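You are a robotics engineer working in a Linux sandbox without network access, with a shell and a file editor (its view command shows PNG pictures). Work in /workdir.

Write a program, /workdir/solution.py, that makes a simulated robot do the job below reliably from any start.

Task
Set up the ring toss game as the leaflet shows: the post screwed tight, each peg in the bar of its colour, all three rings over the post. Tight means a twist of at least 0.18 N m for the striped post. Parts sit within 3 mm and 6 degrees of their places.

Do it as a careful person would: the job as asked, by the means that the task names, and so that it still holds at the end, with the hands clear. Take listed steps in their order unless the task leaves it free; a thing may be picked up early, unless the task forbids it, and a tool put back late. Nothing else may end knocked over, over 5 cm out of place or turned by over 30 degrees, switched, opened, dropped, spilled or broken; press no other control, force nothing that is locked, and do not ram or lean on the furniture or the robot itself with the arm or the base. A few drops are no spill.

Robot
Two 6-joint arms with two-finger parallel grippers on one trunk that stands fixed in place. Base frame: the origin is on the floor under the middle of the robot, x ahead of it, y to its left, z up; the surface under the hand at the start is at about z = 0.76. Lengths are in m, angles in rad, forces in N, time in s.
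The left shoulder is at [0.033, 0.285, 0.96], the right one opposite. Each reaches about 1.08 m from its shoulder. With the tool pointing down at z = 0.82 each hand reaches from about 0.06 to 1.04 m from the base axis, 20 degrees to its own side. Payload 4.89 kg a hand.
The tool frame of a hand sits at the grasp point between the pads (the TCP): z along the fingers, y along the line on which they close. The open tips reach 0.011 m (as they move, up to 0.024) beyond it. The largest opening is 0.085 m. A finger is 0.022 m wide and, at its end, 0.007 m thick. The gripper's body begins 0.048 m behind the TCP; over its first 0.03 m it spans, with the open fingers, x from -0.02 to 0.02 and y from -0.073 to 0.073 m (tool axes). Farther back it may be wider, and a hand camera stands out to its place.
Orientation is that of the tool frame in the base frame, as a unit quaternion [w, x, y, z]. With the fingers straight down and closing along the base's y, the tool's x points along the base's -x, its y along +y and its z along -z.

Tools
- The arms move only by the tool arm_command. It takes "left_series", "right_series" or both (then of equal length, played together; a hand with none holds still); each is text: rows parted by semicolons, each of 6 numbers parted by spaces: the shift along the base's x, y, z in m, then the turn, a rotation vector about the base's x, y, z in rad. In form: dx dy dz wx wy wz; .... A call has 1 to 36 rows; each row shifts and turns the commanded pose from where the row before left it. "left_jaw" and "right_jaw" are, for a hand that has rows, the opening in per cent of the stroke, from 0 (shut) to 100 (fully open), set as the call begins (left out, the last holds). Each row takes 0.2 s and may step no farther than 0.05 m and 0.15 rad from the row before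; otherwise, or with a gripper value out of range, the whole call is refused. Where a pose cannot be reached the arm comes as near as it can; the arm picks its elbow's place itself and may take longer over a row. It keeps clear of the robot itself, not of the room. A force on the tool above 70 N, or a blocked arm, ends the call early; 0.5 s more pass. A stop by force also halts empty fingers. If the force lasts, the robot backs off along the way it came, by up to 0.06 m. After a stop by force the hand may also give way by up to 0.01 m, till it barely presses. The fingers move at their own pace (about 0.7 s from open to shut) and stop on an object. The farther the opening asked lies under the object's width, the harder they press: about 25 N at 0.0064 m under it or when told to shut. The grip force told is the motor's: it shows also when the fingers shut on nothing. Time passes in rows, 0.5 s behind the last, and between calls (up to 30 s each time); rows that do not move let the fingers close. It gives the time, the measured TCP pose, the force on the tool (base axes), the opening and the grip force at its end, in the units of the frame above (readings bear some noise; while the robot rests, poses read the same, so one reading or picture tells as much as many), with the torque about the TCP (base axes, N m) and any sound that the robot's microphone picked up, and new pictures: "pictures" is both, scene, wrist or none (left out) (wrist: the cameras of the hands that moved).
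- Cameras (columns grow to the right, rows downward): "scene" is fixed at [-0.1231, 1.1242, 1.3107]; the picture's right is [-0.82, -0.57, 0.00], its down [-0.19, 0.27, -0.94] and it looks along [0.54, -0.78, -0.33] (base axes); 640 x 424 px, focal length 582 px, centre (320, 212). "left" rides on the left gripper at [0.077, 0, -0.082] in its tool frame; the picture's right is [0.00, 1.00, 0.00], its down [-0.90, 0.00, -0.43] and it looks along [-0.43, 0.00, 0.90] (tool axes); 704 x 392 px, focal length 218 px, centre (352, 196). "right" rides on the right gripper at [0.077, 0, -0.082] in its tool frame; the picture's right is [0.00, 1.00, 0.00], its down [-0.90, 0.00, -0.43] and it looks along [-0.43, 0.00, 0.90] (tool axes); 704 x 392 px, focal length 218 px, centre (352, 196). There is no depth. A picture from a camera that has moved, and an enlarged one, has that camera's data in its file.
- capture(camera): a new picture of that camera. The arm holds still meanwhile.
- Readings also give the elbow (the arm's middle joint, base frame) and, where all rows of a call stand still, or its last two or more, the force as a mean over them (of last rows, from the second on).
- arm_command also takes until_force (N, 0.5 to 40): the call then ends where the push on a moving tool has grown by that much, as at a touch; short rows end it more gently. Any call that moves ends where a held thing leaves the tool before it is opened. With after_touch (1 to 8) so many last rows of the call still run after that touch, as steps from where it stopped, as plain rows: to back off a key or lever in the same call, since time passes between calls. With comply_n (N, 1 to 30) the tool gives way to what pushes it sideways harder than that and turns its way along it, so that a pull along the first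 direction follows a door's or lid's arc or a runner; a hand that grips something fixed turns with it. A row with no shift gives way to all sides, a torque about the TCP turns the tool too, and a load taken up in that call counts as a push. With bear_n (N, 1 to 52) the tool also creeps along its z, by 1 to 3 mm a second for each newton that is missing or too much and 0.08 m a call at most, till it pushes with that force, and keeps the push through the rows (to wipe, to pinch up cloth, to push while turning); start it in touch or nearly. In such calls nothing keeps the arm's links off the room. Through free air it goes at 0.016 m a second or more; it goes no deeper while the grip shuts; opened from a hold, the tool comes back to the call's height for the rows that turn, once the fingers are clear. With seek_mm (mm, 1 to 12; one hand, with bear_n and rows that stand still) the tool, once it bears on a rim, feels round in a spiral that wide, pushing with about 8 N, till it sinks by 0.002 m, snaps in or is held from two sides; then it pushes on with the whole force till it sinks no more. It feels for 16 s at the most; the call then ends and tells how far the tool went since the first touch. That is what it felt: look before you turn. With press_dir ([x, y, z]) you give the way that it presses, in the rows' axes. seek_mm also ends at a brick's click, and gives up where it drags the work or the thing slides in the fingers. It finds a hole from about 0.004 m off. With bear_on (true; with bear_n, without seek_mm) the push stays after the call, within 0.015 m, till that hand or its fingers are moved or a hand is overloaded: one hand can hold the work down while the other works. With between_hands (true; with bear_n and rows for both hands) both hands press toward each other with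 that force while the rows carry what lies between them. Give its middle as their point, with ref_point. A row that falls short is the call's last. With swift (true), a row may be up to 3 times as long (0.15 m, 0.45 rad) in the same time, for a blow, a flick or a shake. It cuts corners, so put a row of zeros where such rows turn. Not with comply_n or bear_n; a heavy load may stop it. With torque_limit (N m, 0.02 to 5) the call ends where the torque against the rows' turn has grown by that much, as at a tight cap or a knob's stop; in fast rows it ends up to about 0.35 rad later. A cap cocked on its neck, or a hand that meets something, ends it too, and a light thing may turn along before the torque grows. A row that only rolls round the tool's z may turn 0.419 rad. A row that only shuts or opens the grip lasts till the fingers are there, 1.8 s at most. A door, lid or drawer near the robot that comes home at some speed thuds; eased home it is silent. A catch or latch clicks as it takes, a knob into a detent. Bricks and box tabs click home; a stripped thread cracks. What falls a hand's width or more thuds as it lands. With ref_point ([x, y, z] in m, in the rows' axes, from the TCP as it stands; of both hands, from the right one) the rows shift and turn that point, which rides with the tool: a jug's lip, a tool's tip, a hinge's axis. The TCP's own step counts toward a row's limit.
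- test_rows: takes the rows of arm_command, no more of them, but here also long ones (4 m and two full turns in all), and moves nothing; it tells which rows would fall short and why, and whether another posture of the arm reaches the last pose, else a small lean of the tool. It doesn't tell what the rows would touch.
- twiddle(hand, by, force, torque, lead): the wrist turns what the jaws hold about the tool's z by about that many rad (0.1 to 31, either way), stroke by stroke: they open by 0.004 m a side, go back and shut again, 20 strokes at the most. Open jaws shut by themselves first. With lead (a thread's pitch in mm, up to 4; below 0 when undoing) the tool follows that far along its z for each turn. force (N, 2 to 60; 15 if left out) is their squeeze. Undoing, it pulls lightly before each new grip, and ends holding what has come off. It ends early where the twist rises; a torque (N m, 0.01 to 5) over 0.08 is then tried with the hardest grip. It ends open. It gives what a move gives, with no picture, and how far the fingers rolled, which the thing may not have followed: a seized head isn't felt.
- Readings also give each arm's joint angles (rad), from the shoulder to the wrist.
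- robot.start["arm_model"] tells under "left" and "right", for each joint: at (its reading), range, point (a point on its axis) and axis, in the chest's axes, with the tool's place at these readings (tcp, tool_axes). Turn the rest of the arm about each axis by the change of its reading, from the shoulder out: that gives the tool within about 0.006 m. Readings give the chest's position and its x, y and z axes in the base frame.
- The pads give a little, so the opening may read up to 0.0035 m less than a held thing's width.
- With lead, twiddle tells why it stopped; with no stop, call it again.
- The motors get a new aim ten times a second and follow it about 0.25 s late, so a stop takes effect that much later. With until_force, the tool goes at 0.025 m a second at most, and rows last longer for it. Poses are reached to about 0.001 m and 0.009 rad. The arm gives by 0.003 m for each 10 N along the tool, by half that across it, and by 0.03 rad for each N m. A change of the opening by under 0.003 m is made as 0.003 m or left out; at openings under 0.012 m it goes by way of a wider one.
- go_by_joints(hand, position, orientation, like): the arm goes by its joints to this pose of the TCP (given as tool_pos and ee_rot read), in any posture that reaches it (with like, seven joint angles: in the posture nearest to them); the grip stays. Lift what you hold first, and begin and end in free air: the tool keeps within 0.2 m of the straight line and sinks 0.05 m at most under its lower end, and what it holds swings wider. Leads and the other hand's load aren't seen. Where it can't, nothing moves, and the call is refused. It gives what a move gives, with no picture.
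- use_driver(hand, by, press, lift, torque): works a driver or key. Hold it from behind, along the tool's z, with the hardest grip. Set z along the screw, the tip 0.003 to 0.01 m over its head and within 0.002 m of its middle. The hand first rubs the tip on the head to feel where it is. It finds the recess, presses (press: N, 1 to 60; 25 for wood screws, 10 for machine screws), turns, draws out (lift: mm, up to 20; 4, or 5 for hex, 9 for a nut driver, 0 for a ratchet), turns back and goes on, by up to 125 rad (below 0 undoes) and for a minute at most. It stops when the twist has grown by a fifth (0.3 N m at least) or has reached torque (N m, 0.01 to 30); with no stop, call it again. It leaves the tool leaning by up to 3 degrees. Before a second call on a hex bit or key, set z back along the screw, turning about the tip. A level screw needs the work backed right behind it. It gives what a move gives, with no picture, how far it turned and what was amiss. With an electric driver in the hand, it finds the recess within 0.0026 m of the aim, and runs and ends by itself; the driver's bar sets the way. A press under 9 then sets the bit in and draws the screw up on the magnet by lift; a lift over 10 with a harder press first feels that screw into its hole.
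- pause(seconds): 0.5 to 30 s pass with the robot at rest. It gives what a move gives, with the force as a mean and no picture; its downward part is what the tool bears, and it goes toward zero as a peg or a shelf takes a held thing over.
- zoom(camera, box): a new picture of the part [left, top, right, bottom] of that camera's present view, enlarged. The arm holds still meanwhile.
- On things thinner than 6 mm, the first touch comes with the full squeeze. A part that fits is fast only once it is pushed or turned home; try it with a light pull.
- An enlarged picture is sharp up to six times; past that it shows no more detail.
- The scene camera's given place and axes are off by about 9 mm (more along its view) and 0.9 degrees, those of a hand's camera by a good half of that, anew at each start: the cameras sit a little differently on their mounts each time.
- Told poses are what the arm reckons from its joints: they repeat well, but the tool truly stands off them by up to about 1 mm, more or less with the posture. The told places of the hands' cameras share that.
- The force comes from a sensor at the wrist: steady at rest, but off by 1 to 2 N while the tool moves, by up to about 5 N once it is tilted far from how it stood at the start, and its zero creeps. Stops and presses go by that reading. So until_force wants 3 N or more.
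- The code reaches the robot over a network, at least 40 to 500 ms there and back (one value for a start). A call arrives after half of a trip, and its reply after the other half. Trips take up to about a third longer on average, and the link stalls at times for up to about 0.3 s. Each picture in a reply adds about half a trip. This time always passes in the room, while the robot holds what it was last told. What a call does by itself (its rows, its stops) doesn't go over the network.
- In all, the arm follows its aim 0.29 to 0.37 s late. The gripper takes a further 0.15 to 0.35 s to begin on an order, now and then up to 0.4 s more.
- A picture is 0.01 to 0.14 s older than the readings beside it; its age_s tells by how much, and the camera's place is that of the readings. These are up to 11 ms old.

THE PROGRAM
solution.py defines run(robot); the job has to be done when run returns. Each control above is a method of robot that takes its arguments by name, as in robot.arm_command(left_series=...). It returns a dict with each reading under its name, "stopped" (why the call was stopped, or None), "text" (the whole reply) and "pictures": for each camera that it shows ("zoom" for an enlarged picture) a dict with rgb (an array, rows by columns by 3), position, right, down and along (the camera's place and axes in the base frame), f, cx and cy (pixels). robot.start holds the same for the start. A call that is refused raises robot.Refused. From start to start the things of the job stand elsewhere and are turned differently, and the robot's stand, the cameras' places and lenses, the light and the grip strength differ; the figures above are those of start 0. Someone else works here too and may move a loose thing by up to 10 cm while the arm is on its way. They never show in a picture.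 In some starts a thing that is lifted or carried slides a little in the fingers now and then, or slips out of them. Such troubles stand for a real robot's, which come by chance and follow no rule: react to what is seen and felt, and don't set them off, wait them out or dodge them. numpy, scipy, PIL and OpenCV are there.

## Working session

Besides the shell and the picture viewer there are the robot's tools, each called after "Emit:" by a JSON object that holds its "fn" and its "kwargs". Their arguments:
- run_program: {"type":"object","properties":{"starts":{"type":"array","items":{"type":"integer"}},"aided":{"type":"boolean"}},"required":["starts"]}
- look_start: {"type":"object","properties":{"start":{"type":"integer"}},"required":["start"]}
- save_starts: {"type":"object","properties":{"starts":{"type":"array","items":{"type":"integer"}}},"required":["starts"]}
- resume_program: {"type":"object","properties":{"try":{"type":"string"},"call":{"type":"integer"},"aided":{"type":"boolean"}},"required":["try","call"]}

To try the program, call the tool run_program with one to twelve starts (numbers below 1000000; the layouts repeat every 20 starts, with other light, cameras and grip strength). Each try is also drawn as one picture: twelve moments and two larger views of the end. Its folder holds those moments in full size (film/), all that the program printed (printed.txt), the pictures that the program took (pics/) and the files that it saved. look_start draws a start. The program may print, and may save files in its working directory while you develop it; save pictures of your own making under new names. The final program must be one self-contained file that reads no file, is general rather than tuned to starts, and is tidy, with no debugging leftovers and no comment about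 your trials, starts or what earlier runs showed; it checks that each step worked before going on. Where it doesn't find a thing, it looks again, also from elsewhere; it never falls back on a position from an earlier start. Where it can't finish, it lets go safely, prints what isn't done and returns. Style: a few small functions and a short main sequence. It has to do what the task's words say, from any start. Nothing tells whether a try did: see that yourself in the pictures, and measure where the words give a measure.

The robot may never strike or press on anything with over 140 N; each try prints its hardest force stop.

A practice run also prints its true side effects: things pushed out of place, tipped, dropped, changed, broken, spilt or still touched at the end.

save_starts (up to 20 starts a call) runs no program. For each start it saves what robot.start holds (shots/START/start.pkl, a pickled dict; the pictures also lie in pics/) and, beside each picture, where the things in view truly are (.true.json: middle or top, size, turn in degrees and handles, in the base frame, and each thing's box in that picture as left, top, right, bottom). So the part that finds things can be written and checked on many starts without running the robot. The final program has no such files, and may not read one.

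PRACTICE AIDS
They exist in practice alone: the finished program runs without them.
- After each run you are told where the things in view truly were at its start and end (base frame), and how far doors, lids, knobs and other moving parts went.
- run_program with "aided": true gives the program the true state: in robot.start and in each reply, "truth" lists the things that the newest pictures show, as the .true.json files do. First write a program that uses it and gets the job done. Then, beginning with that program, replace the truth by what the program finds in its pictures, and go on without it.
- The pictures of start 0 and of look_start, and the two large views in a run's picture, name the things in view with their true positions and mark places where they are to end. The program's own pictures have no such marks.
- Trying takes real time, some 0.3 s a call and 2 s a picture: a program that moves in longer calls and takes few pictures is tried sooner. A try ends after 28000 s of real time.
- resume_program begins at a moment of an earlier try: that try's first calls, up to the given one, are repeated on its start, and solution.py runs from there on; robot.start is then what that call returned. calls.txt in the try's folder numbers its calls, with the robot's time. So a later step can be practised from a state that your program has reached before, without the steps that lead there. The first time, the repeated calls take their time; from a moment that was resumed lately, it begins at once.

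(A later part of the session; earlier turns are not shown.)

```bash
cd /workdir; cat src/z_debug.py; cat dev/sum.py; cat dev/lab.py; cat dev/state.py; ls runs | tail -12; tail -5 solution.py
```

```text
# ================================================================ DEBUG
import pickle, sys, time, traceback
np.set_printoptions(precision=4, suppress=True, linewidth=170)
def mm(A, B):
    d = between(A, B); return np.round(np.r_[d[:3] * 1000, np.degrees(d[3:])], 1)
NOW = {"t": 0, "n": 0, "calls": 0, "job": None, "depth": 0}
_print = print
def log(*a):
    with open("log.txt", "a") as f: _print(f"[{NOW['calls']} {NOW['t']:.0f}s]", *a, file=f)
def print(*a): log("PRINT", *a); _print(*a)
STATES = {}
def snapshot():
    j = NOW["job"]
    if j is None: return
    P = lambda p: p and (p.shape.name, p.T.copy())
    d = {k: v for k, v in vars(j).items() if isinstance(v, (int, float, np.ndarray)) and k != "fixed"}
    d.update(busy=j.busy.side, placed=P(j.placed), cross=P(j.cross), loose=[P(p) for p in j.loose], built=[P(p) for p in j.built])
    for h in (j.left, j.right): d[h.side] = dict(mount=h.mount, bias=h.bias, load=P(h.load), held=h.held, taken=h.taken)
    STATES[NOW["calls"]] = d; STATES["fixed"] = j.fixed
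def restore(robot, d):
    SH = {s.name: s for s in (YELLOW_BAR, RED_BAR, POST, RING, RED_PEG, YELLOW_PEG)}; SH["cross"] = SH["yellow bar"] = YELLOW_BAR
    robot.start = dict(robot.start, pictures={s: dict(f=217.9, cx=352.0, cy=196.0) for s in ("left", "right")})
    robot.start["chest position"] = [0, 0, 0.96]; robot.start["arm_model"] = {s: dict(point=[[0.06, y, 0]]) for s, y in (("left", 0.42), ("right", -0.42))}
    if "left_tool_pos" not in robot.start: robot.start.update({k: v for k, v in robot.r.pause(seconds=0.5).items() if k != "pictures"}); NOW["calls"] += 1
    j = Job(robot); P = lambda p: p and Part(SH[p[0]], np.array(p[1]))
    for k, v in d.items():
        if k in ("left", "right"):
            h = getattr(j, k); vars(h).update(v); h.load = P(v["load"]); h.read(robot.start)
        elif k == "busy": j.busy = getattr(j, v)
        else: setattr(j, k, P(v) if k in ("cross", "placed") else [P(p) for p in v] if k in ("loose", "built") else v)
    for p in j.built: j.cross.shape = j.cross.shape.joined(p.shape, p.T)
    NOW["job"] = j
    return j
def carry_on(j):
    """Goes on from a restored state."""
    steps = leaflet(j)[len(j.built):]
    if j.placed: steps[0][1].T = j.placed.T; j.placed = steps[0][1]
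    if NOW.get("survey"): j.free_hands(); j.survey(j.busy.tool[1, 3], fallen=True)
    steps = steps[:NOW.get("steps", 9)]
    while steps and j.attempt(*steps[0]): del steps[0]
    j.attempt(j.finish); print("left", len(steps))
class Spy:
    def __init__(self, robot): self.r = robot; self.Refused = robot.Refused; self.start = robot.start
    def __getattr__(self, name):
        def call(**k):
            r = getattr(self.r, name)(**k); NOW["calls"] += 1; NOW["t"] = r.get("time", NOW["t"])
            snapshot()
            side = k.get("hand") or ("left" if "left_series" in k else "right")
            if name != "zoom" and (r["stopped"] or "bear_n" in k or name == "twiddle" or k.get(side + "_jaw") == 0 or "sound" in r["text"]):
                extra = " ".join(l for l in r["text"].split("\n") if l.startswith(("sound", "fingers", "strokes", "seek", "heard")))
                log("   ", name, side[0], {a: b for a, b in k.items() if "series" not in a and a not in("press_dir","hand")}, r[side + "_tool_pos"], r[side + "_width"], r[side + "_wrist_force"], r[side + "_gripper_force"], (r["stopped"] or "").replace("the force on the tool changed by as much as was asked; the commanded pose now lies on the row's line, as far along as the tool got", "TOUCH").replace("stopped in ", "")[:130], extra)
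            return r
        return call
_look = Hand.look
def look(self, points=None):
    v = _look(self, points); NOW["n"] += 1; v.n = NOW["n"]; return v
Hand.look = look
_View = View.__init__
def View_init(self, picture, mount, tool, opening, load=None, held=None):
    _View(self, picture, mount, tool, opening, load, held)
    d = {k: picture[k] for k in ("right", "down", "along", "position", "f", "cx", "cy")}
    d.update(png=cv2.imencode(".png", picture["rgb"])[1].tobytes(), mount=mount, tool=tool, opening=opening, load=load and load.name, held=held)
    pickle.dump(d, open(f"v{NOW['n'] + 1:03d}.pkl", "wb"))
View.__init__ = View_init
_fit = fit
FITS = []
def fit(shape, guess, views, slack, reach=0.005, axes=np.eye(4)):
    T, s = _fit(shape, guess, views, slack, reach, axes)
    who = sys._getframe(1).f_code.co_name
    FITS.append((who, shape.name + str(len(NOW["job"].built) if NOW["job"] else 0) * (shape.name == "base"), guess, [v.n for v in views], list(slack), reach, axes, T, s))
    if who not in ("<listcomp>", "detect", "see_load", "<genexpr>", "refine") and reach > 0.0015:
        log("   fit", who, shape.name, [v.n for v in views], T[:3, 3], mm(guess, T), round(s, 2))
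    return T, s
def traced(name, after=None):
    f = getattr(Job, name)
    def g(self, *a, **k):
        NOW["job"] = self
        if after is None: log(name, *[getattr(getattr(x, "shape", 0), "name", getattr(x, "side", "")) for x in a])
        before = a[0].held if name == "see_load" else None
        r = f(self, *a, **k)
        if after: after(self, r, before, *a)
        return r
    setattr(Job, name, g)
for n_ in ("lay_bar", "screw_post", "set_peg", "hang_ring", "steady"): traced(n_)
traced("push_ring", lambda j, r, b, *a: log("   pushed", j.busy.side, j.busy.attitude(j.busy.tool), np.round(j.busy.posture(j.busy.tool)[1:], 2)))
traced("survey", lambda j, r, b, *a: log("survey", np.round(a, 2), "; ".join(f"{p.shape.name} {p.middle.round(3)}" + f" tilt {tilt(p.T):.2f}" * int(tilt(p.T) > 0.05) for p in j.loose if abs(p.middle[1] - a[0]) < 0.25)))
traced("calibrate", lambda j, r, b, h: log("mount", h.side, between(np.eye(4), h.mount)))
traced("see_load", lambda j, r, b, h, v: log("   held", v.n, mm(b, h.held), np.round([f[-1] for f in FITS[-9:]], 2)))
traced("inspect", lambda j, r, b, p: log("   INSPECT", p.shape.name, mm(pose(0, 0, p.T[2, 3], rz=heading(r)) if p.shape is RING else level(p.T, heading(r)), r), np.round(max(f[-1] for f in FITS[-6:] if f[1] == p.shape.name), 2)))
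traced("see_part", lambda j, r, b, h, p, vs: log("   part", p.shape.name, vs[-1].n, p.T[:3, 3], round(tilt(p.T), 2), np.round([f[-1] for f in FITS[-2:]], 2)))
traced("line_up", lambda j, r, b, h, *a: log("   seat", h.attitude(r), mm(h.tool, r), np.round(h.posture(h.tool)[1:], 3)))
traced("choose_grip", lambda j, r, b, h, p, T: log("   grip", h.attitude(p.T @ r[0]), round(r[1], 4)))
_run = run
def run(robot):
    t0 = time.time()
    try: _run(Spy(robot))
    except Exception: print(traceback.format_exc()[-400:])
    pickle.dump(FITS, open("fits.pkl", "wb")); pickle.dump(STATES, open("states.pkl", "wb")); log("END", round(time.time() - t0))
import sys,glob,re
for d in sorted(glob.glob('/workdir/runs/%03d_*'%int(sys.argv[1])),key=lambda d:int(d.split('start')[1])):
    L=open(d+'/log.txt').read().split('\n')
    print('==',d[14:],L[-2],'pushes',sum('pushed' in l for l in L),'seeks',sum('seek_mm' in l for l in L))
    for l in L:
        if 'PRINT' in l and 'is set up' not in l or 'sound' in l or 'heard' in l: print('  ',l[:200])
        m=re.search(r'held \d+ \[(.*?)\]',l)
        if m and max(abs(float(x)) for x in m.group(1).split())>3: print('  ',l[:150])
import sys,pickle,glob,os
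for f in ('a_vis','b_hand','c_job'): exec(open(f'/workdir/src/{f}.py').read())
np.set_printoptions(precision=4,suppress=True,linewidth=170)
SH={s.name:s for s in (YELLOW_BAR,RED_BAR,POST,RING,RED_PEG,YELLOW_PEG)}
class _J: lay_bar=screw_post=set_peg=hang_ring=None
_s=YELLOW_BAR
for _k,(_,_p) in enumerate(leaflet(_J)): SH['base%d'%_k]=_s; _s=_s.joined(_p.shape,_p.T)
SH['cross']=CROSS=SH['base1']; SH['yellow bar']=YELLOW_BAR
def mm(A,B):
    d=between(A,B); return np.round(np.r_[d[:3]*1000,np.degrees(d[3:])],1)
def rd(r): return '/workdir/runs/%03d_start%s'%(int(r.split('/')[0]),r.split('/')[1]) if '/' in str(r) else glob.glob('/workdir/runs/%03d_*'%int(r))[0]
def V(r,n):
    d=pickle.load(open(rd(r)+'/v%03d.pkl'%n,'rb')); d['rgb']=cv2.imdecode(np.frombuffer(d['png'],np.uint8),1)
    v=View(d,d['mount'],d['tool'],d['opening'],SH.get(d.get('load')),d.get('held')); v.raw=d['rgb']; v.n=n; return v
def F(r): return pickle.load(open(rd(r)+'/fits.pkl','rb'))
def overlay(view,items,scale=1.0,crop=None):
    im=cv2.resize(view.raw[...,::-1].copy(),None,fx=scale,fy=scale,interpolation=cv2.INTER_CUBIC)
    for shape,T in items:
        o=outline(shape,T,view); p,at,n,_=find_edges(shape,T,view,0.001)
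        ok={tuple(q) for q,m in zip(p,np.sum((view.project(apply(T,p))[0]-at)*n,1)) if abs(m)<0.8+0.0004*view.f/distance(view.camera,T)}
        for q,u in zip(o[0],o[1]): cv2.circle(im,tuple(np.rint(((u+0.5)*scale-0.5)*16).astype(int)),18,(0,255,0) if tuple(q) in ok else (255,0,255),-1,cv2.LINE_AA,4)
    if crop:
        shape,T=items[0]; u=(view.project(apply(T,shape.middle))[0]*scale).astype(int)
        im=cv2.copyMakeBorder(im,900,900,900,900,0); im=im[900+u[1]-crop[1]//2:900+u[1]+crop[1]//2,900+u[0]-crop[0]//2:900+u[0]+crop[0]//2]
    cv2.putText(im,str(view.n),(4,18),0,0.6,(0,255,0),2)
    return im
def save(ims,cols):
    ims=list(ims)
    while len(ims)%cols: ims.append(ims[0]*0)
    cv2.imwrite('/workdir/dev/a.png',np.vstack([np.hstack(ims[i:i+cols]) for i in range(0,len(ims),cols)]))
if __name__=='__main__':
    r=sys.argv[1]; sc=float(sys.argv[2]); fits=F(r) if os.path.exists(rd(r)+'/fits.pkl') else []
    ims=[]
    for n in map(int,sys.argv[4:]):
        last={}
        for f in fits:
            if n in f[3] and f[0] not in('detect','<listcomp>') and (f[1] not in last or f[0]!='see_load' or f[8]>last[f[1]][1]): last[f[1]]=(f[7],f[8])
        ims.append(overlay(V(r,n),[(SH[k],t[0]) for k,t in last.items()],sc))
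    save(ims,int(sys.argv[3]))
"""usage: state.py FOLDER CALL BODY.py -> builds solution.py with the job state at that call embedded"""
import sys,pickle,base64,os,zlib
import numpy as np
folder,call,body=sys.argv[1:4]
S=pickle.load(open(f'/workdir/runs/{folder}/states.pkl','rb'))
call=int(call); k=max(c for c in S if c!='fixed' and c<=call)
d=dict(S[k]); d['fixed']=S['fixed']
print('state',k,[p[0] for p in d['built']],[p[0] for p in d['loose']],d['left']['load'] and d['left']['load'][0],d['right']['load'] and d['right']['load'][0])
open('/tmp/extra.py','w').write("import base64,zlib\nSTATE=pickle.loads(zlib.decompress(base64.b64decode(%r)))\n"%base64.b64encode(zlib.compress(pickle.dumps(d))).decode()+open(body).read())
os.system('sh /workdir/dev/build.sh /tmp/extra.py')
014_start0
014_start1
014_start14
014_start8
015_start20
015_start21
015_start22
015_start24
015_start26
015_start29
015_start32
015_start34
            if part.shape in (RED_BAR, POST, RING): break
            job.attempt(job.finish); job.under_way = True; job.placed = None
    job.attempt(job.finish); _print(out)
def print(*a): log("PRINT", *a)
SEED, CHANCE = 1, {"ring": 0.7}
```

Emit:
{"fn": "run_program", "kwargs": {"starts": [34,32,22]}}

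```text
start 34: the program ran to its end; ended at 1762 s after 643 calls; force stops 0; side effects: none; picture: runs/016_start34/film.png
truly, at the start (base frame, m): yellow base bar middle [0.744, 0.082, 0.777], turned -92.0 degrees; red cross bar middle [0.748, 0.409, 0.78], turned -50.0 degrees; red peg middle [0.655, -0.14, 0.818], turned -91.0 degrees; yellow peg middle [0.654, -0.206, 0.818], turned -91.0 degrees; yellow peg middle [0.652, -0.272, 0.818], turned -91.0 degrees; red peg middle [0.651, -0.338, 0.818], turned -91.0 degrees; lifebuoy ring middle [0.815, 0.482, 0.777], turned -92.0 degrees; lifebuoy ring middle [0.741, -0.141, 0.777], turned -153.0 degrees; lifebuoy ring middle [0.781, -0.34, 0.777], turned 14.0 degrees; striped post middle [0.679, 0.342, 0.828], turned -92.0 degrees; peg board middle [0.738, -0.241, 0.774], turned -91.0 degrees; bar board middle [0.748, 0.409, 0.771], turned -92.0 degrees
truly, at the end (base frame, m): yellow base bar middle [0.743, 0.082, 0.778], turned -93.0 degrees; red cross bar middle [0.743, 0.082, 0.771], turned 43.0 degrees; red peg middle [0.651, -0.004, 0.811], turned -99.0 degrees; yellow peg middle [0.828, -0.01, 0.812], turned -133.0 degrees; yellow peg middle [0.658, 0.175, 0.812], turned -49.0 degrees; red peg middle [0.919, -0.171, 0.771], turned -171.0 degrees; lifebuoy ring middle [0.741, 0.083, 0.808], turned -130.0 degrees; lifebuoy ring middle [0.743, 0.081, 0.791], turned 172.0 degrees; lifebuoy ring middle [0.744, 0.083, 0.825], turned 22.0 degrees; striped post middle [0.743, 0.082, 0.841], turned -148.0 degrees; peg board middle [0.738, -0.241, 0.774], turned -91.0 degrees; bar board middle [0.748, 0.409, 0.771], turned -92.0 degrees; side plate middle [0.73, -0.64, 0.77],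 turned -90.0 degrees; wrapped whale biscuit middle [0.948, 0.647, 0.813], turned -54.0 degrees; side plate middle [0.73, 0.84, 0.77], turned -90.0 degrees; striped menu card middle [0.977, -0.354, 0.799], turned -121.0 degrees
['red bar', 'post', 'yellow peg', 'yellow peg', 'red peg', 'red peg FAILED', 'ring', 'ring', 'ring']

start 32: the program ran to its end; ended at 1627 s after 593 calls; force stops 0; side effects: none; picture: runs/016_start32/film.png
truly, at the start (base frame, m): yellow base bar middle [0.764, 0.054, 0.777], turned -88.0 degrees; red cross bar middle [0.762, 0.365, 0.78], turned -48.0 degrees; red peg middle [0.682, -0.177, 0.818], turned -96.0 degrees; yellow peg middle [0.675, -0.242, 0.818], turned -96.0 degrees; yellow peg middle [0.668, -0.308, 0.818], turned -96.0 degrees; red peg middle [0.661, -0.373, 0.818], turned -96.0 degrees; lifebuoy ring middle [0.826, 0.44, 0.777], turned -90.0 degrees; lifebuoy ring middle [0.789, -0.185, 0.777], turned 35.0 degrees; lifebuoy ring middle [0.783, -0.378, 0.777], turned -62.0 degrees; striped post middle [0.696, 0.295, 0.828], turned -90.0 degrees; peg board middle [0.756, -0.284, 0.774], turned -96.0 degrees; bar board middle [0.762, 0.365, 0.771], turned -90.0 degrees
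truly, at the end (base frame, m): yellow base bar middle [0.764, 0.054, 0.778], turned -89.0 degrees; red cross bar middle [0.764, 0.054, 0.771], turned 47.0 degrees; red peg middle [0.678, -0.038, 0.811], turned -101.0 degrees; yellow peg middle [0.881, 0.023, 0.771], turned -110.0 degrees; yellow peg middle [0.674, 0.142, 0.812], turned -134.0 degrees; red peg middle [0.851, 0.145, 0.811], turned -115.0 degrees; lifebuoy ring middle [0.765, 0.054, 0.808], turned -124.0 degrees; lifebuoy ring middle [0.765, 0.054, 0.791], turned 40.0 degrees; lifebuoy ring middle [0.765, 0.053, 0.825], turned -65.0 degrees; striped post middle [0.764, 0.054, 0.841], turned -136.0 degrees; peg board middle [0.756, -0.283, 0.774], turned -96.0 degrees; bar board middle [0.762, 0.365, 0.771], turned -90.0 degrees; side plate middle [0.73, 0.79, 0.77], turned -90.0 degrees; striped menu card middle [0.977, -0.404, 0.799], turned -121.0 degrees; side plate middle [0.73, -0.69, 0.77], turned -90.0 degrees; wrapped whale biscuit middle [1.019, 0.501, 0.831], turned -53.0 degrees
['red bar', 'post', 'yellow peg', 'yellow peg FAILED', 'red peg', 'red peg', 'ring', 'ring', 'ring']

start 22: the program ran to its end; ended at 1478 s after 598 calls; force stops 0; side effects: none; picture: runs/016_start22/film.png
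truly, at the start (base frame, m): yellow base bar middle [0.71, -0.083, 0.777], turned -91.0 degrees; red cross bar middle [0.694, 0.231, 0.78], turned -51.0 degrees; red peg middle [0.614, -0.272, 0.818], turned -91.0 degrees; yellow peg middle [0.613, -0.338, 0.818], turned -91.0 degrees; yellow peg middle [0.611, -0.404, 0.818], turned -91.0 degrees; red peg middle [0.61, -0.47, 0.818], turned -91.0 degrees; lifebuoy ring middle [0.763, 0.302, 0.777], turned -93.0 degrees; lifebuoy ring middle [0.763, -0.339, 0.777], turned 69.0 degrees; lifebuoy ring middle [0.763, -0.485, 0.777], turned -179.0 degrees; striped post middle [0.624, 0.165, 0.828], turned -93.0 degrees; peg board middle [0.697, -0.373, 0.774], turned -91.0 degrees; bar board middle [0.694, 0.231, 0.771], turned -93.0 degrees
truly, at the end (base frame, m): yellow base bar middle [0.71, -0.083, 0.778], turned -91.0 degrees; red cross bar middle [0.71, -0.083, 0.771], turned -136.0 degrees; red peg middle [0.801, 0.005, 0.811], turned 153.0 degrees; yellow peg middle [0.798, -0.174, 0.812], turned -147.0 degrees; yellow peg middle [0.623, 0.008, 0.812], turned -57.0 degrees; red peg middle [0.62, -0.171, 0.811], turned -92.0 degrees; lifebuoy ring middle [0.71, -0.082, 0.808], turned -129.0 degrees; lifebuoy ring middle [0.71, -0.084, 0.791], turned 93.0 degrees; lifebuoy ring middle [0.709, -0.083, 0.825], turned 173.0 degrees; striped post middle [0.71, -0.083, 0.841], turned -153.0 degrees; peg board middle [0.697, -0.373, 0.774], turned -91.0 degrees; bar board middle [0.702, 0.184, 0.771], turned -84.0 degrees; side plate middle [0.68, -0.79, 0.77], turned -90.0 degrees; wrapped whale biscuit middle [0.897, 0.497, 0.813], turned -54.0 degrees; striped menu card middle [0.927, -0.504, 0.799], turned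 -121.0 degrees; wrapped lifebuoy biscuit middle [0.944, -0.637, 0.831], turned -119.0 degrees
['red bar', 'post', 'yellow peg', 'yellow peg', 'red peg', 'red peg', 'ring', 'ring', 'ring']
```

```bash
cd /workdir; for s in 34 32 22; do echo == $s; grep -E "PRINT|DROP|END" runs/016_start$s/log.txt | cut -c1-170; done
```

```text
== 34
[41 105s] DROP red bar [0.7718 0.3819 0.8005]
[102 408s] DROP yellow peg [ 0.6538 -0.2078  0.9503]
[104 413s] PRINT A step failed: the yellow peg slipped out of the fingers.
[162 550s] PRINT A step failed: no yellow peg is to be seen.
[178 588s] DROP yellow peg [ 0.6534 -0.208   0.8853]
[180 593s] PRINT A step failed: the yellow peg slipped out of the fingers.
[230 703s] DROP red peg [ 0.6519 -0.0239  0.8754]
[234 711s] PRINT A step failed: something is in the right hand's way.
[265 777s] DROP red peg [ 0.7311 -0.116   0.919 ]
[267 782s] PRINT A step failed: the red peg slipped out of the fingers.
[292 842s] PRINT A step failed: no red peg is to be seen.
[318 912s] PRINT A step failed: no red peg is to be seen.
[343 973s] PRINT A step failed: no red peg is to be seen.
[369 1041s] PRINT A step failed: no red peg is to be seen.
[394 1104s] PRINT A step failed: no red peg is to be seen.
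[420 1174s] PRINT A step failed: no red peg is to be seen.
[446 1243s] PRINT A step failed: no red peg is to be seen.
[457 1272s] DROP ring [ 0.7784 -0.1486  0.8311]
[459 1276s] PRINT A step failed: the ring slipped out of the fingers.
[516 1423s] DROP ring [0.8465 0.5022 0.8258]
[518 1428s] PRINT A step failed: the ring slipped out of the fingers.
[571 1569s] DROP ring [ 0.819  -0.3472  0.8678]
[573 1574s] PRINT A step failed: the ring slipped out of the fingers.
[588 1613s] PRINT A step failed: the ring was not where it had been.
[643 1761s] END 1260
== 32
[42 98s] DROP red bar [0.7858 0.3402 0.815 ]
[44 102s] PRINT A step failed: the red bar slipped out of the fingers.
[92 216s] DROP post [0.7633 0.0559 0.9102]
[126 477s] DROP yellow peg [ 0.6758 -0.2422  0.9034]
[128 482s] PRINT A step failed: the yellow peg slipped out of the fingers.
[180 605s] DROP yellow peg [ 0.6759 -0.2432  0.8589]
[185 616s] PRINT A step failed: something is in the right hand's way.
[207 655s] PRINT A step failed: the yellow peg is not in its place.
[226 710s] PRINT A step failed: the left hand does not get where it should.
[241 755s] PRINT A step failed: the right hand does not get where it should.
[255 798s] PRINT A step failed: the right hand does not get where it should.
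[274 855s] PRINT A step failed: the left hand does not get where it should.
[289 902s] PRINT A step failed: the right hand does not get where it should.
[308 960s] PRINT A step failed: the left hand does not get where it should.
[318 984s] DROP red peg [ 0.6823 -0.1762  0.8354]
[347 1040s] DROP red peg [ 0.6618 -0.3729  0.9181]
[349 1045s] PRINT A step failed: the red peg slipped out of the fingers.
[408 1178s] DROP ring [ 0.8281 -0.1907  0.8317]
[410 1182s] PRINT A step failed: the ring slipped out of the fingers.
[479 1344s] DROP ring [0.8633 0.4496 0.8179]
[481 1349s] PRINT A step failed: the ring slipped out of the fingers.
[536 1483s] DROP ring [ 0.8208 -0.3846  0.8686]
[538 1488s] PRINT A step failed: the ring slipped out of the fingers.
[593 1627s] END 1259
== 22
[43 95s] DROP red bar [0.7288 0.0246 0.9448]
[45 100s] PRINT A step failed: the red bar slipped out of the fingers.
[93 205s] DROP post [0.6241 0.1647 0.8811]
[127 463s] DROP yellow peg [ 0.6116 -0.3397  0.9034]
[129 468s] PRINT A step failed: the yellow peg slipped out of the fingers.
[183 585s] DROP yellow peg [ 0.7478 -0.2173  0.8893]
[185 590s] PRINT A step failed: the yellow peg slipped out of the fingers.
[212 647s] PRINT A step failed: no yellow peg is to be seen.
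[238 708s] PRINT A step failed: no yellow peg is to be seen.
[264 770s] PRINT A step failed: no yellow peg is to be seen.
[289 824s] PRINT A step failed: no yellow peg is to be seen.
[331 894s] DROP red peg [ 0.6145 -0.2213  0.8746]
[333 899s] PRINT A step failed: the red peg slipped out of the fingers.
[378 990s] PRINT A step failed: something is in the right hand's way.
[398 1041s] DROP red peg [ 0.5994 -0.084   0.9032]
[400 1046s] PRINT A step failed: the red peg slipped out of the fingers.
[448 1142s] DROP ring [ 0.6964 -0.2039  0.9617]
[450 1146s] PRINT A step failed: the ring slipped out of the fingers.
[501 1260s] DROP ring [0.7097 0.1764 0.961 ]
[503 1264s] PRINT A step failed: the ring slipped out of the fingers.
[555 1382s] DROP ring [ 0.7868 -0.3713  0.9618]
[557 1386s] PRINT A step failed: the ring slipped out of the fingers.
[598 1478s] END 1170
```

View /workdir/runs/016_start34/film.png

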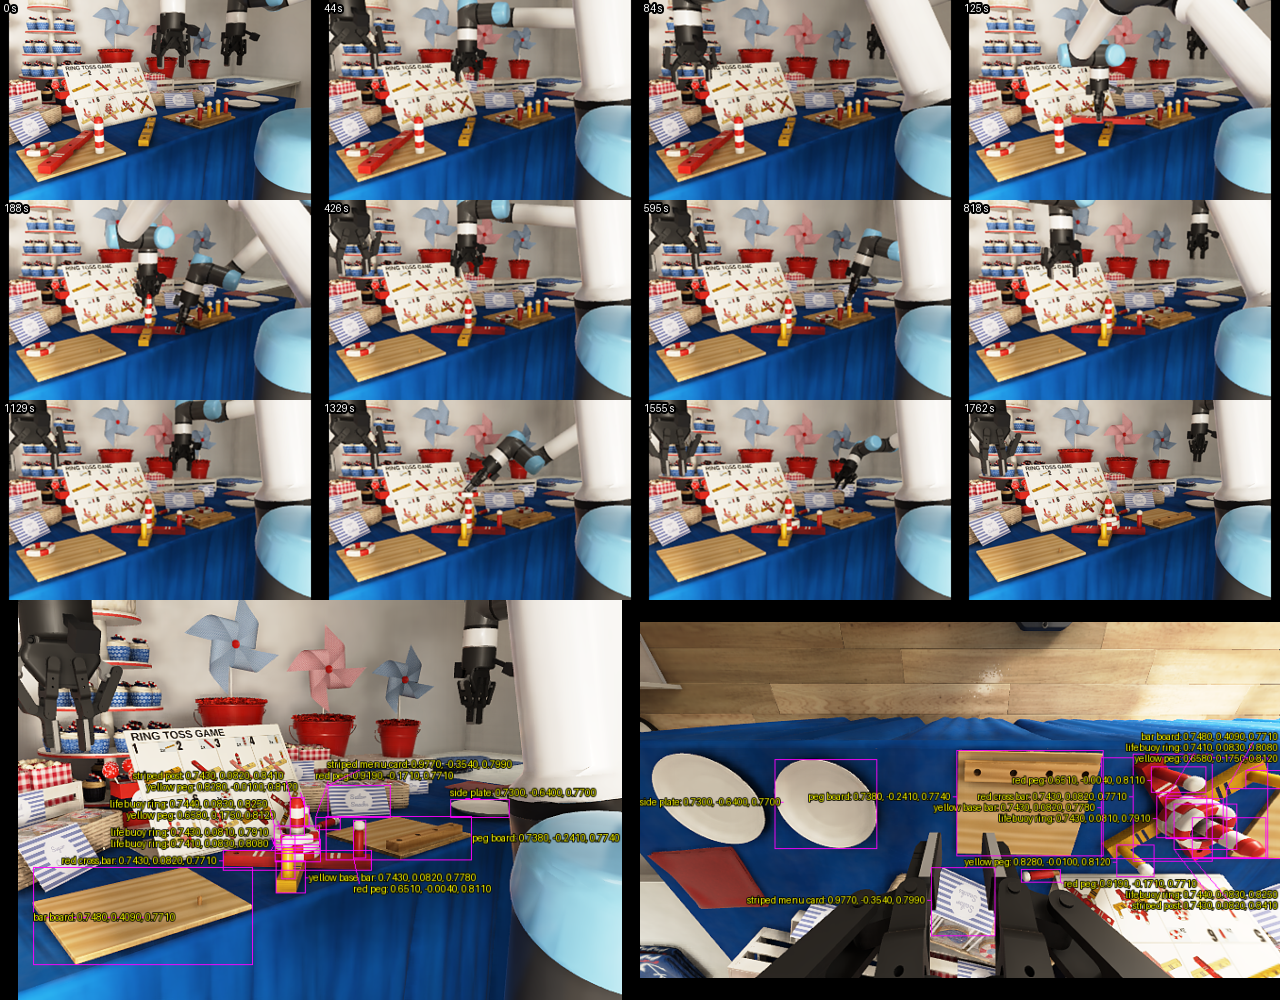

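```bash
cd /workdir; awk '/^\[(10[0-9]|1[1-7][0-9]) /' runs/016_start34/log.txt | cut -c1-260 | head -60
```

```text
[100 404s]     arm_command r {'right_jaw': 0.0} [0.6533, -0.206, 0.8299] 0.02 [0.0, 0.1, -0.4] 23.8  
[102 408s] DROP yellow peg [ 0.6538 -0.2078  0.9503]
[104 413s]     arm_command r {'right_jaw': 0.0} [0.6538, -0.2064, 0.9503] 0.0 [-0.7, 0.3, -0.8] 19.4  
[104 413s] PRINT A step failed: the yellow peg slipped out of the fingers.
[108 419s] survey [-0.21] ring [ 0.78  -0.342  0.779]; ring [ 0.741 -0.142  0.778]; yellow peg [ 0.652 -0.274  0.82 ]; red peg [ 0.651 -0.34   0.82 ]; red peg [ 0.655 -0.142  0.821]
[110 426s]    fit see_cross base [35] [0.7439 0.0809 0.7831] [-0.6 -2.4  0.5  0.   0.  -0.2] 0.8
[110 426s] set_peg yellow peg
[112 432s]    part yellow peg 36 [ 0.652  -0.2737  0.7905] 0.0 [0.91 0.91]
[112 432s]    grip [ 0.652  -0.2737  0.8305  0.0001  0.0002  0.     -0.7821] 0.0283
[115 439s]    part yellow peg 37 [ 0.652  -0.2737  0.7901] 0.0 [0.9  0.84]
[117 444s]    part yellow peg 38 [ 0.6521 -0.2737  0.79  ] 0.0 [0.81 0.61]
[118 447s]     arm_command r {'right_jaw': 0.0} [0.6521, -0.2721, 0.8301] 0.02 [-0.4, 0.0, 0.4] 24.1  
[123 461s]    fit see_cross base [39] [0.7439 0.0816 0.7831] [-0.   0.7  0.  -0.   0.   0. ] 0.89
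[123 461s]    held 39 [-0.4  0.2  0.7  0.  -0.   0. ] [0.28 0.25 0.21 0.38 0.4  0.22 0.32 0.31 0.29]
[125 464s]    fit see_cross base [40] [0.7441 0.0815 0.783 ] [ 0.2 -0.  -0.2 -0.   0.  -0. ] 0.85
[125 464s]    held 40 [-0.1 -0.1  0.2 -0.  -0.   0. ] [0.43 0.4  0.16 0.58 0.48 0.27 0.34 0.31 0.32]
[127 466s]    fit see_cross base [41] [0.7444 0.0816 0.7827] [ 0.3  0.1 -0.3 -0.   0.  -0.1] 0.85
[127 466s]    held 41 [ 0.1  0.  -0.1  0.   0.   0. ] [0.41 0.24 0.12 0.48 0.38 0.3  0.36 0.43 0.28]
[129 469s]    fit see_cross base [42] [0.7444 0.0815 0.7829] [ 0.  -0.1  0.2 -0.   0.  -0. ] 0.86
[129 469s]    held 42 [-0.3  0.1  1.   0.  -0.2  0. ] [0.42 0.24 0.   0.49 0.41 0.18 0.37 0.41 0.31]
[131 471s]    fit see_cross base [43] [0.7444 0.0816 0.7827] [-0.   0.1 -0.2 -0.   0.   0. ] 0.82
[131 471s]    held 43 [ 0.3 -0.  -1.  -0.   0.2 -0. ] [0.44 0.28 0.13 0.52 0.45 0.31 0.28 0.41 0.33]
[131 471s]    seat [ 0.6581  0.1743  0.8239 -0.0069  0.0003  0.     -0.0446] [ -0.2   0.  -24.2   0.   -0.4  -0.2] [-0.665  0.914]
[132 474s]     arm_command r {'until_force': 5} [0.6588, 0.1755, 0.8373] 0.02 [-0.8, -0.2, -1.0] 23.6 row 2 (right hand): TOUCH 
[133 475s]     arm_command r {'bear_n': 10} [0.6588, 0.1756, 0.8233] 0.02 [-1.6, -0.7, 3.0] 23.6  
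[134 477s]     arm_command r {'bear_n': 13} [0.6588, 0.1757, 0.8232] 0.02 [-3.8, -2.0, 12.2] 24.0  
[142 494s]    fit see_cross base [44, 45] [0.7437 0.0809 0.7823] [-0.7 -0.7 -0.4 -0.   0.  -0.3] 0.62
[142 494s]    INSPECT yellow peg [-0.   0.3  0.4  0.3 -0.1  0. ] 0.77
[142 494s] set_peg yellow peg
[147 509s] survey [0.23] 
[152 525s] survey [-0.07] ring [ 0.74  -0.142  0.78 ]; red peg [ 0.655 -0.142  0.82 ]
[157 540s] survey [0.53] ring [0.814 0.482 0.779]
[162 550s] survey [-0.37] ring [ 0.74  -0.142  0.78 ]; red peg [ 0.655 -0.142  0.82 ]; ring [ 0.781 -0.342  0.779]; red peg [ 0.651 -0.339  0.82 ]
[162 550s] PRINT A step failed: no yellow peg is to be seen.
[166 558s] survey [-0.32] ring [ 0.781 -0.342  0.778]; ring [ 0.741 -0.142  0.778]; yellow peg [ 0.654 -0.208  0.82 ]; red peg [ 0.651 -0.34   0.821]; red peg [ 0.655 -0.142  0.82 ]
[168 564s]    fit see_cross base [56] [0.7438 0.0811 0.7832] [0.1 0.2 0.9 0.  0.  0.3] 0.79
[168 564s] set_peg yellow peg
[170 569s]    part yellow peg 57 [ 0.6535 -0.208   0.7907] 0.0 [0.92 0.92]
[170 569s]    grip [ 0.6535 -0.208   0.8307  0.1836 -0.2372  0.      0.6588] 0.0245
[173 576s]    part yellow peg 58 [ 0.6536 -0.2079  0.7897] 0.0 [0.83 0.74]
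[175 581s]    part yellow peg 59 [ 0.6538 -0.2078  0.7893] 0.0 [0.7  0.46]
[176 584s]     arm_command r {'right_jaw': 0.0} [0.6543, -0.2071, 0.8293] 0.02 [-0.7, 1.1, 1.0] 23.6  
[178 588s] DROP yellow peg [ 0.6534 -0.208   0.8853]
```

```bash
cd /workdir; awk '/^\[(18[0-9]|19[0-9]|2[0-4][0-9]) /' runs/016_start32/log.txt | cut -c1-260 | head -60
```

```text
[180 605s] DROP yellow peg [ 0.6759 -0.2432  0.8589]
[182 609s]     arm_command r {'right_jaw': 0.0} [0.676, -0.2413, 0.8594] 0.0216 [-0.1, -0.4, 0.8] 26.8  
[185 616s]     arm_command r {'until_force': 5} [0.8568, -0.0334, 0.8669] 0.0216 [0.4, -0.6, 1.8] 26.8 row 3 (right hand): TOUCH 
[185 616s] PRINT A step failed: something is in the right hand's way.
[188 621s]    fit see_cross base [58] [0.7665 0.0537 0.7828] [0.6 0.5 0.8 0.  0.  0.3] 0.68
[188 621s] set_peg yellow peg
[192 629s]    fit see_cross base [59] [0.7659 0.0523 0.7826] [-0.6 -1.4 -0.2  0.1 -0.   0.9] 0.64
[192 629s]    held 59 [0. 0. 0. 0. 0. 0.] [0.17 0.21 0.24 0.25 0.17 0.09 0.12 0.14 0.19]
[195 633s]    fit see_cross base [60] [0.766  0.0526 0.7826] [ 0.1  0.3  0.   0.1  0.  -0.1] 0.71
[195 633s]    held 60 [ 5.7 -0.5 18.2 -0.  -0.   0. ] [0.22 0.33 0.37 0.14 0.23 0.2  0.18 0.18 0.28]
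[198 636s]    fit see_cross base [61] [0.7655 0.0524 0.7827] [-0.4 -0.2  0.1  0.  -0.  -0. ] 0.74
[198 636s]    held 61 [-0.1  0.  -0.9 -0.   0.1  0. ] [0.17 0.32 0.36 0.14 0.19 0.18 0.15 0.16 0.31]
[198 636s]    seat [ 0.8578 -0.0342  0.8407  0.0142 -0.2971  0.      0.0225] [ -0.5   0.1 -24.1  -0.   -0.    0.3] [-0.292  0.885]
[199 639s]     arm_command r {'until_force': 5} [0.8587, -0.0318, 0.848] 0.0216 [0.9, -0.6, 2.7] 26.6 row 4 (right hand): TOUCH 
[200 641s]     arm_command r {'bear_n': 13} [0.8597, -0.032, 0.8475] 0.0216 [2.4, -0.6, 11.6] 26.4  
[207 655s]    fit see_cross base [62, 63] [0.7663 0.0532 0.7825] [ 0.8  0.9 -0.2  0.   0.  -1.1] 0.83
[207 655s] PRINT A step failed: the yellow peg is not in its place.
[211 661s] survey [-0.04] ring [ 0.789 -0.184  0.778]; red peg [ 0.682 -0.176  0.819]
[213 668s]    fit see_cross base [66] [0.7659 0.0538 0.783 ] [-0.4  0.5  0.5 -0.   0.   0.2] 0.77
[213 668s] set_peg yellow peg
[217 674s] survey [-0.1] ring [ 0.79  -0.184  0.776]; red peg [ 0.682 -0.176  0.819]
[222 690s] survey [0.2] ring [0.827 0.441 0.777]; ring [0.822 0.433 0.79 ]; yellow peg [0.881 0.022 0.77 ] tilt 1.64
[224 698s]    part yellow peg 71 [0.8524 0.0353 0.7748] 1.62 [0.66 0.65]
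[224 698s]    grip [ 0.894   0.0184  0.7914 -0.     -0.     -0.     -0.3846] -1.2103
[224 698s]    grip [ 0.8736  0.0323  0.7885 -0.     -0.     -0.     -0.3723] -1.1753
[224 698s]    grip [ 0.8777  0.0562  0.7886  0.     -0.      0.      0.0277] -1.1723
[224 698s]    grip [ 0.8723  0.0798  0.7887  0.     -0.      0.      0.4276] -1.1524
[224 698s]    grip [ 0.7874  0.1615  0.7894 -0.8849  0.3456  0.      1.1984] 0.0033
[224 698s]    grip [ 0.7635  0.1657  0.7895 -0.9496 -0.0262 -0.      1.5984] 0.0163
[224 698s]    grip [ 0.7399  0.1602  0.7895 -0.8644 -0.394  -0.      1.9984] -0.0009
[224 698s]    grip [ 0.6581  0.0753  0.7894 -0.2183 -0.5589 -0.     -0.3723] -0.0022
[224 698s]    grip [ 0.654   0.0515  0.7893  0.0166 -0.5998  0.      0.0277] 0.0168
[224 698s]    grip [ 0.6594  0.0279  0.7892  0.2488 -0.546   0.      0.4276] 0.0001
[224 698s]    grip [ 0.7443 -0.0539  0.7886  0.5589 -0.2183  0.     -1.9432] -0.015
[224 698s]    grip [ 0.7682 -0.0581  0.7885 -0.     -0.     -0.     -1.5432] -0.1275
[224 698s]    grip [ 0.7918 -0.0526  0.7884 -0.     -0.     -0.     -1.1432] -0.1422
[224 698s]    grip [ 0.894   0.0184  0.7914 -0.     -0.     -0.     -0.3846] -1.0854
[226 710s] PRINT A step failed: the left hand does not get where it should.
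[230 715s] survey [0.03] ring [ 0.79  -0.184  0.776]; red peg [ 0.682 -0.176  0.819]
[232 721s]    fit see_cross base [74] [0.7661 0.0556 0.7828] [ 0.2  1.8 -0.2 -0.   0.  -0.3] 0.8
[232 721s] set_peg yellow peg
[237 734s] survey [-0.09] ring [ 0.79  -0.184  0.778]; yellow peg [0.885 0.025 0.769] tilt 1.64; red peg [ 0.682 -0.176  0.819]
[239 740s]    part yellow peg 77 [0.8521 0.0324 0.7751] 1.62 [0.57 0.56]
[239 740s]    grip [ 0.8941  0.0163  0.7916 -0.     -0.     -0.     -0.365 ] -1.2299
[239 740s]    grip [ 0.8737  0.0335  0.7883 -0.     -0.     -0.     -0.378 ] -1.2161
[239 740s]    grip [ 0.878   0.0574  0.7884  0.     -0.      0.      0.022 ] -1.2376
[239 740s]    grip [ 0.8726  0.081   0.7885  0.     -0.      0.      0.422 ] -1.2425
[239 740s]    grip [ 0.7882  0.1632  0.7891  0.     -0.      0.      1.1928] -1.2145
[239 740s]    grip [ 0.7643  0.1675  0.7892 -0.     -0.     -0.     -1.5488] -1.1085
[239 740s]    grip [ 0.7407  0.1622  0.7893 -0.     -0.     -0.     -1.1488] -1.088
[239 740s]    grip [ 0.6585  0.0778  0.7892 -0.3506 -0.8829 -0.      2.7636] -0.0042
[239 740s]    grip [ 0.6542  0.0539  0.7892  0.0132 -0.5999  0.      0.022 ] 0.017
[239 740s]    grip [ 0.6595  0.0303  0.7891  0.2457 -0.5474  0.      0.422 ] 0.0027
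[239 740s]    grip [ 0.7439 -0.052   0.7884  0.5576 -0.2215  0.     -1.9488] 0.0011
[239 740s]    grip [ 0.7678 -0.0563  0.7884  0.5999  0.0132  0.      1.5928] 0.0154
[239 740s]    grip [ 0.7914 -0.0509  0.7883  0.8667  0.3891  0.     -1.1488] 0.0031
[239 740s]    grip [0.8941 0.0163 0.7916 0.     0.     0.     2.7766] -1.0951
[241 755s] PRINT A step failed: the right hand does not get where it should.
[245 763s] survey [0.] ring [ 0.79  -0.185  0.776]; red peg [ 0.682 -0.176  0.818]
[247 769s]    fit see_cross base [80] [0.7659 0.0538 0.7832] [-0.2 -1.8  0.4 -0.   0.   0.3] 0.77
```

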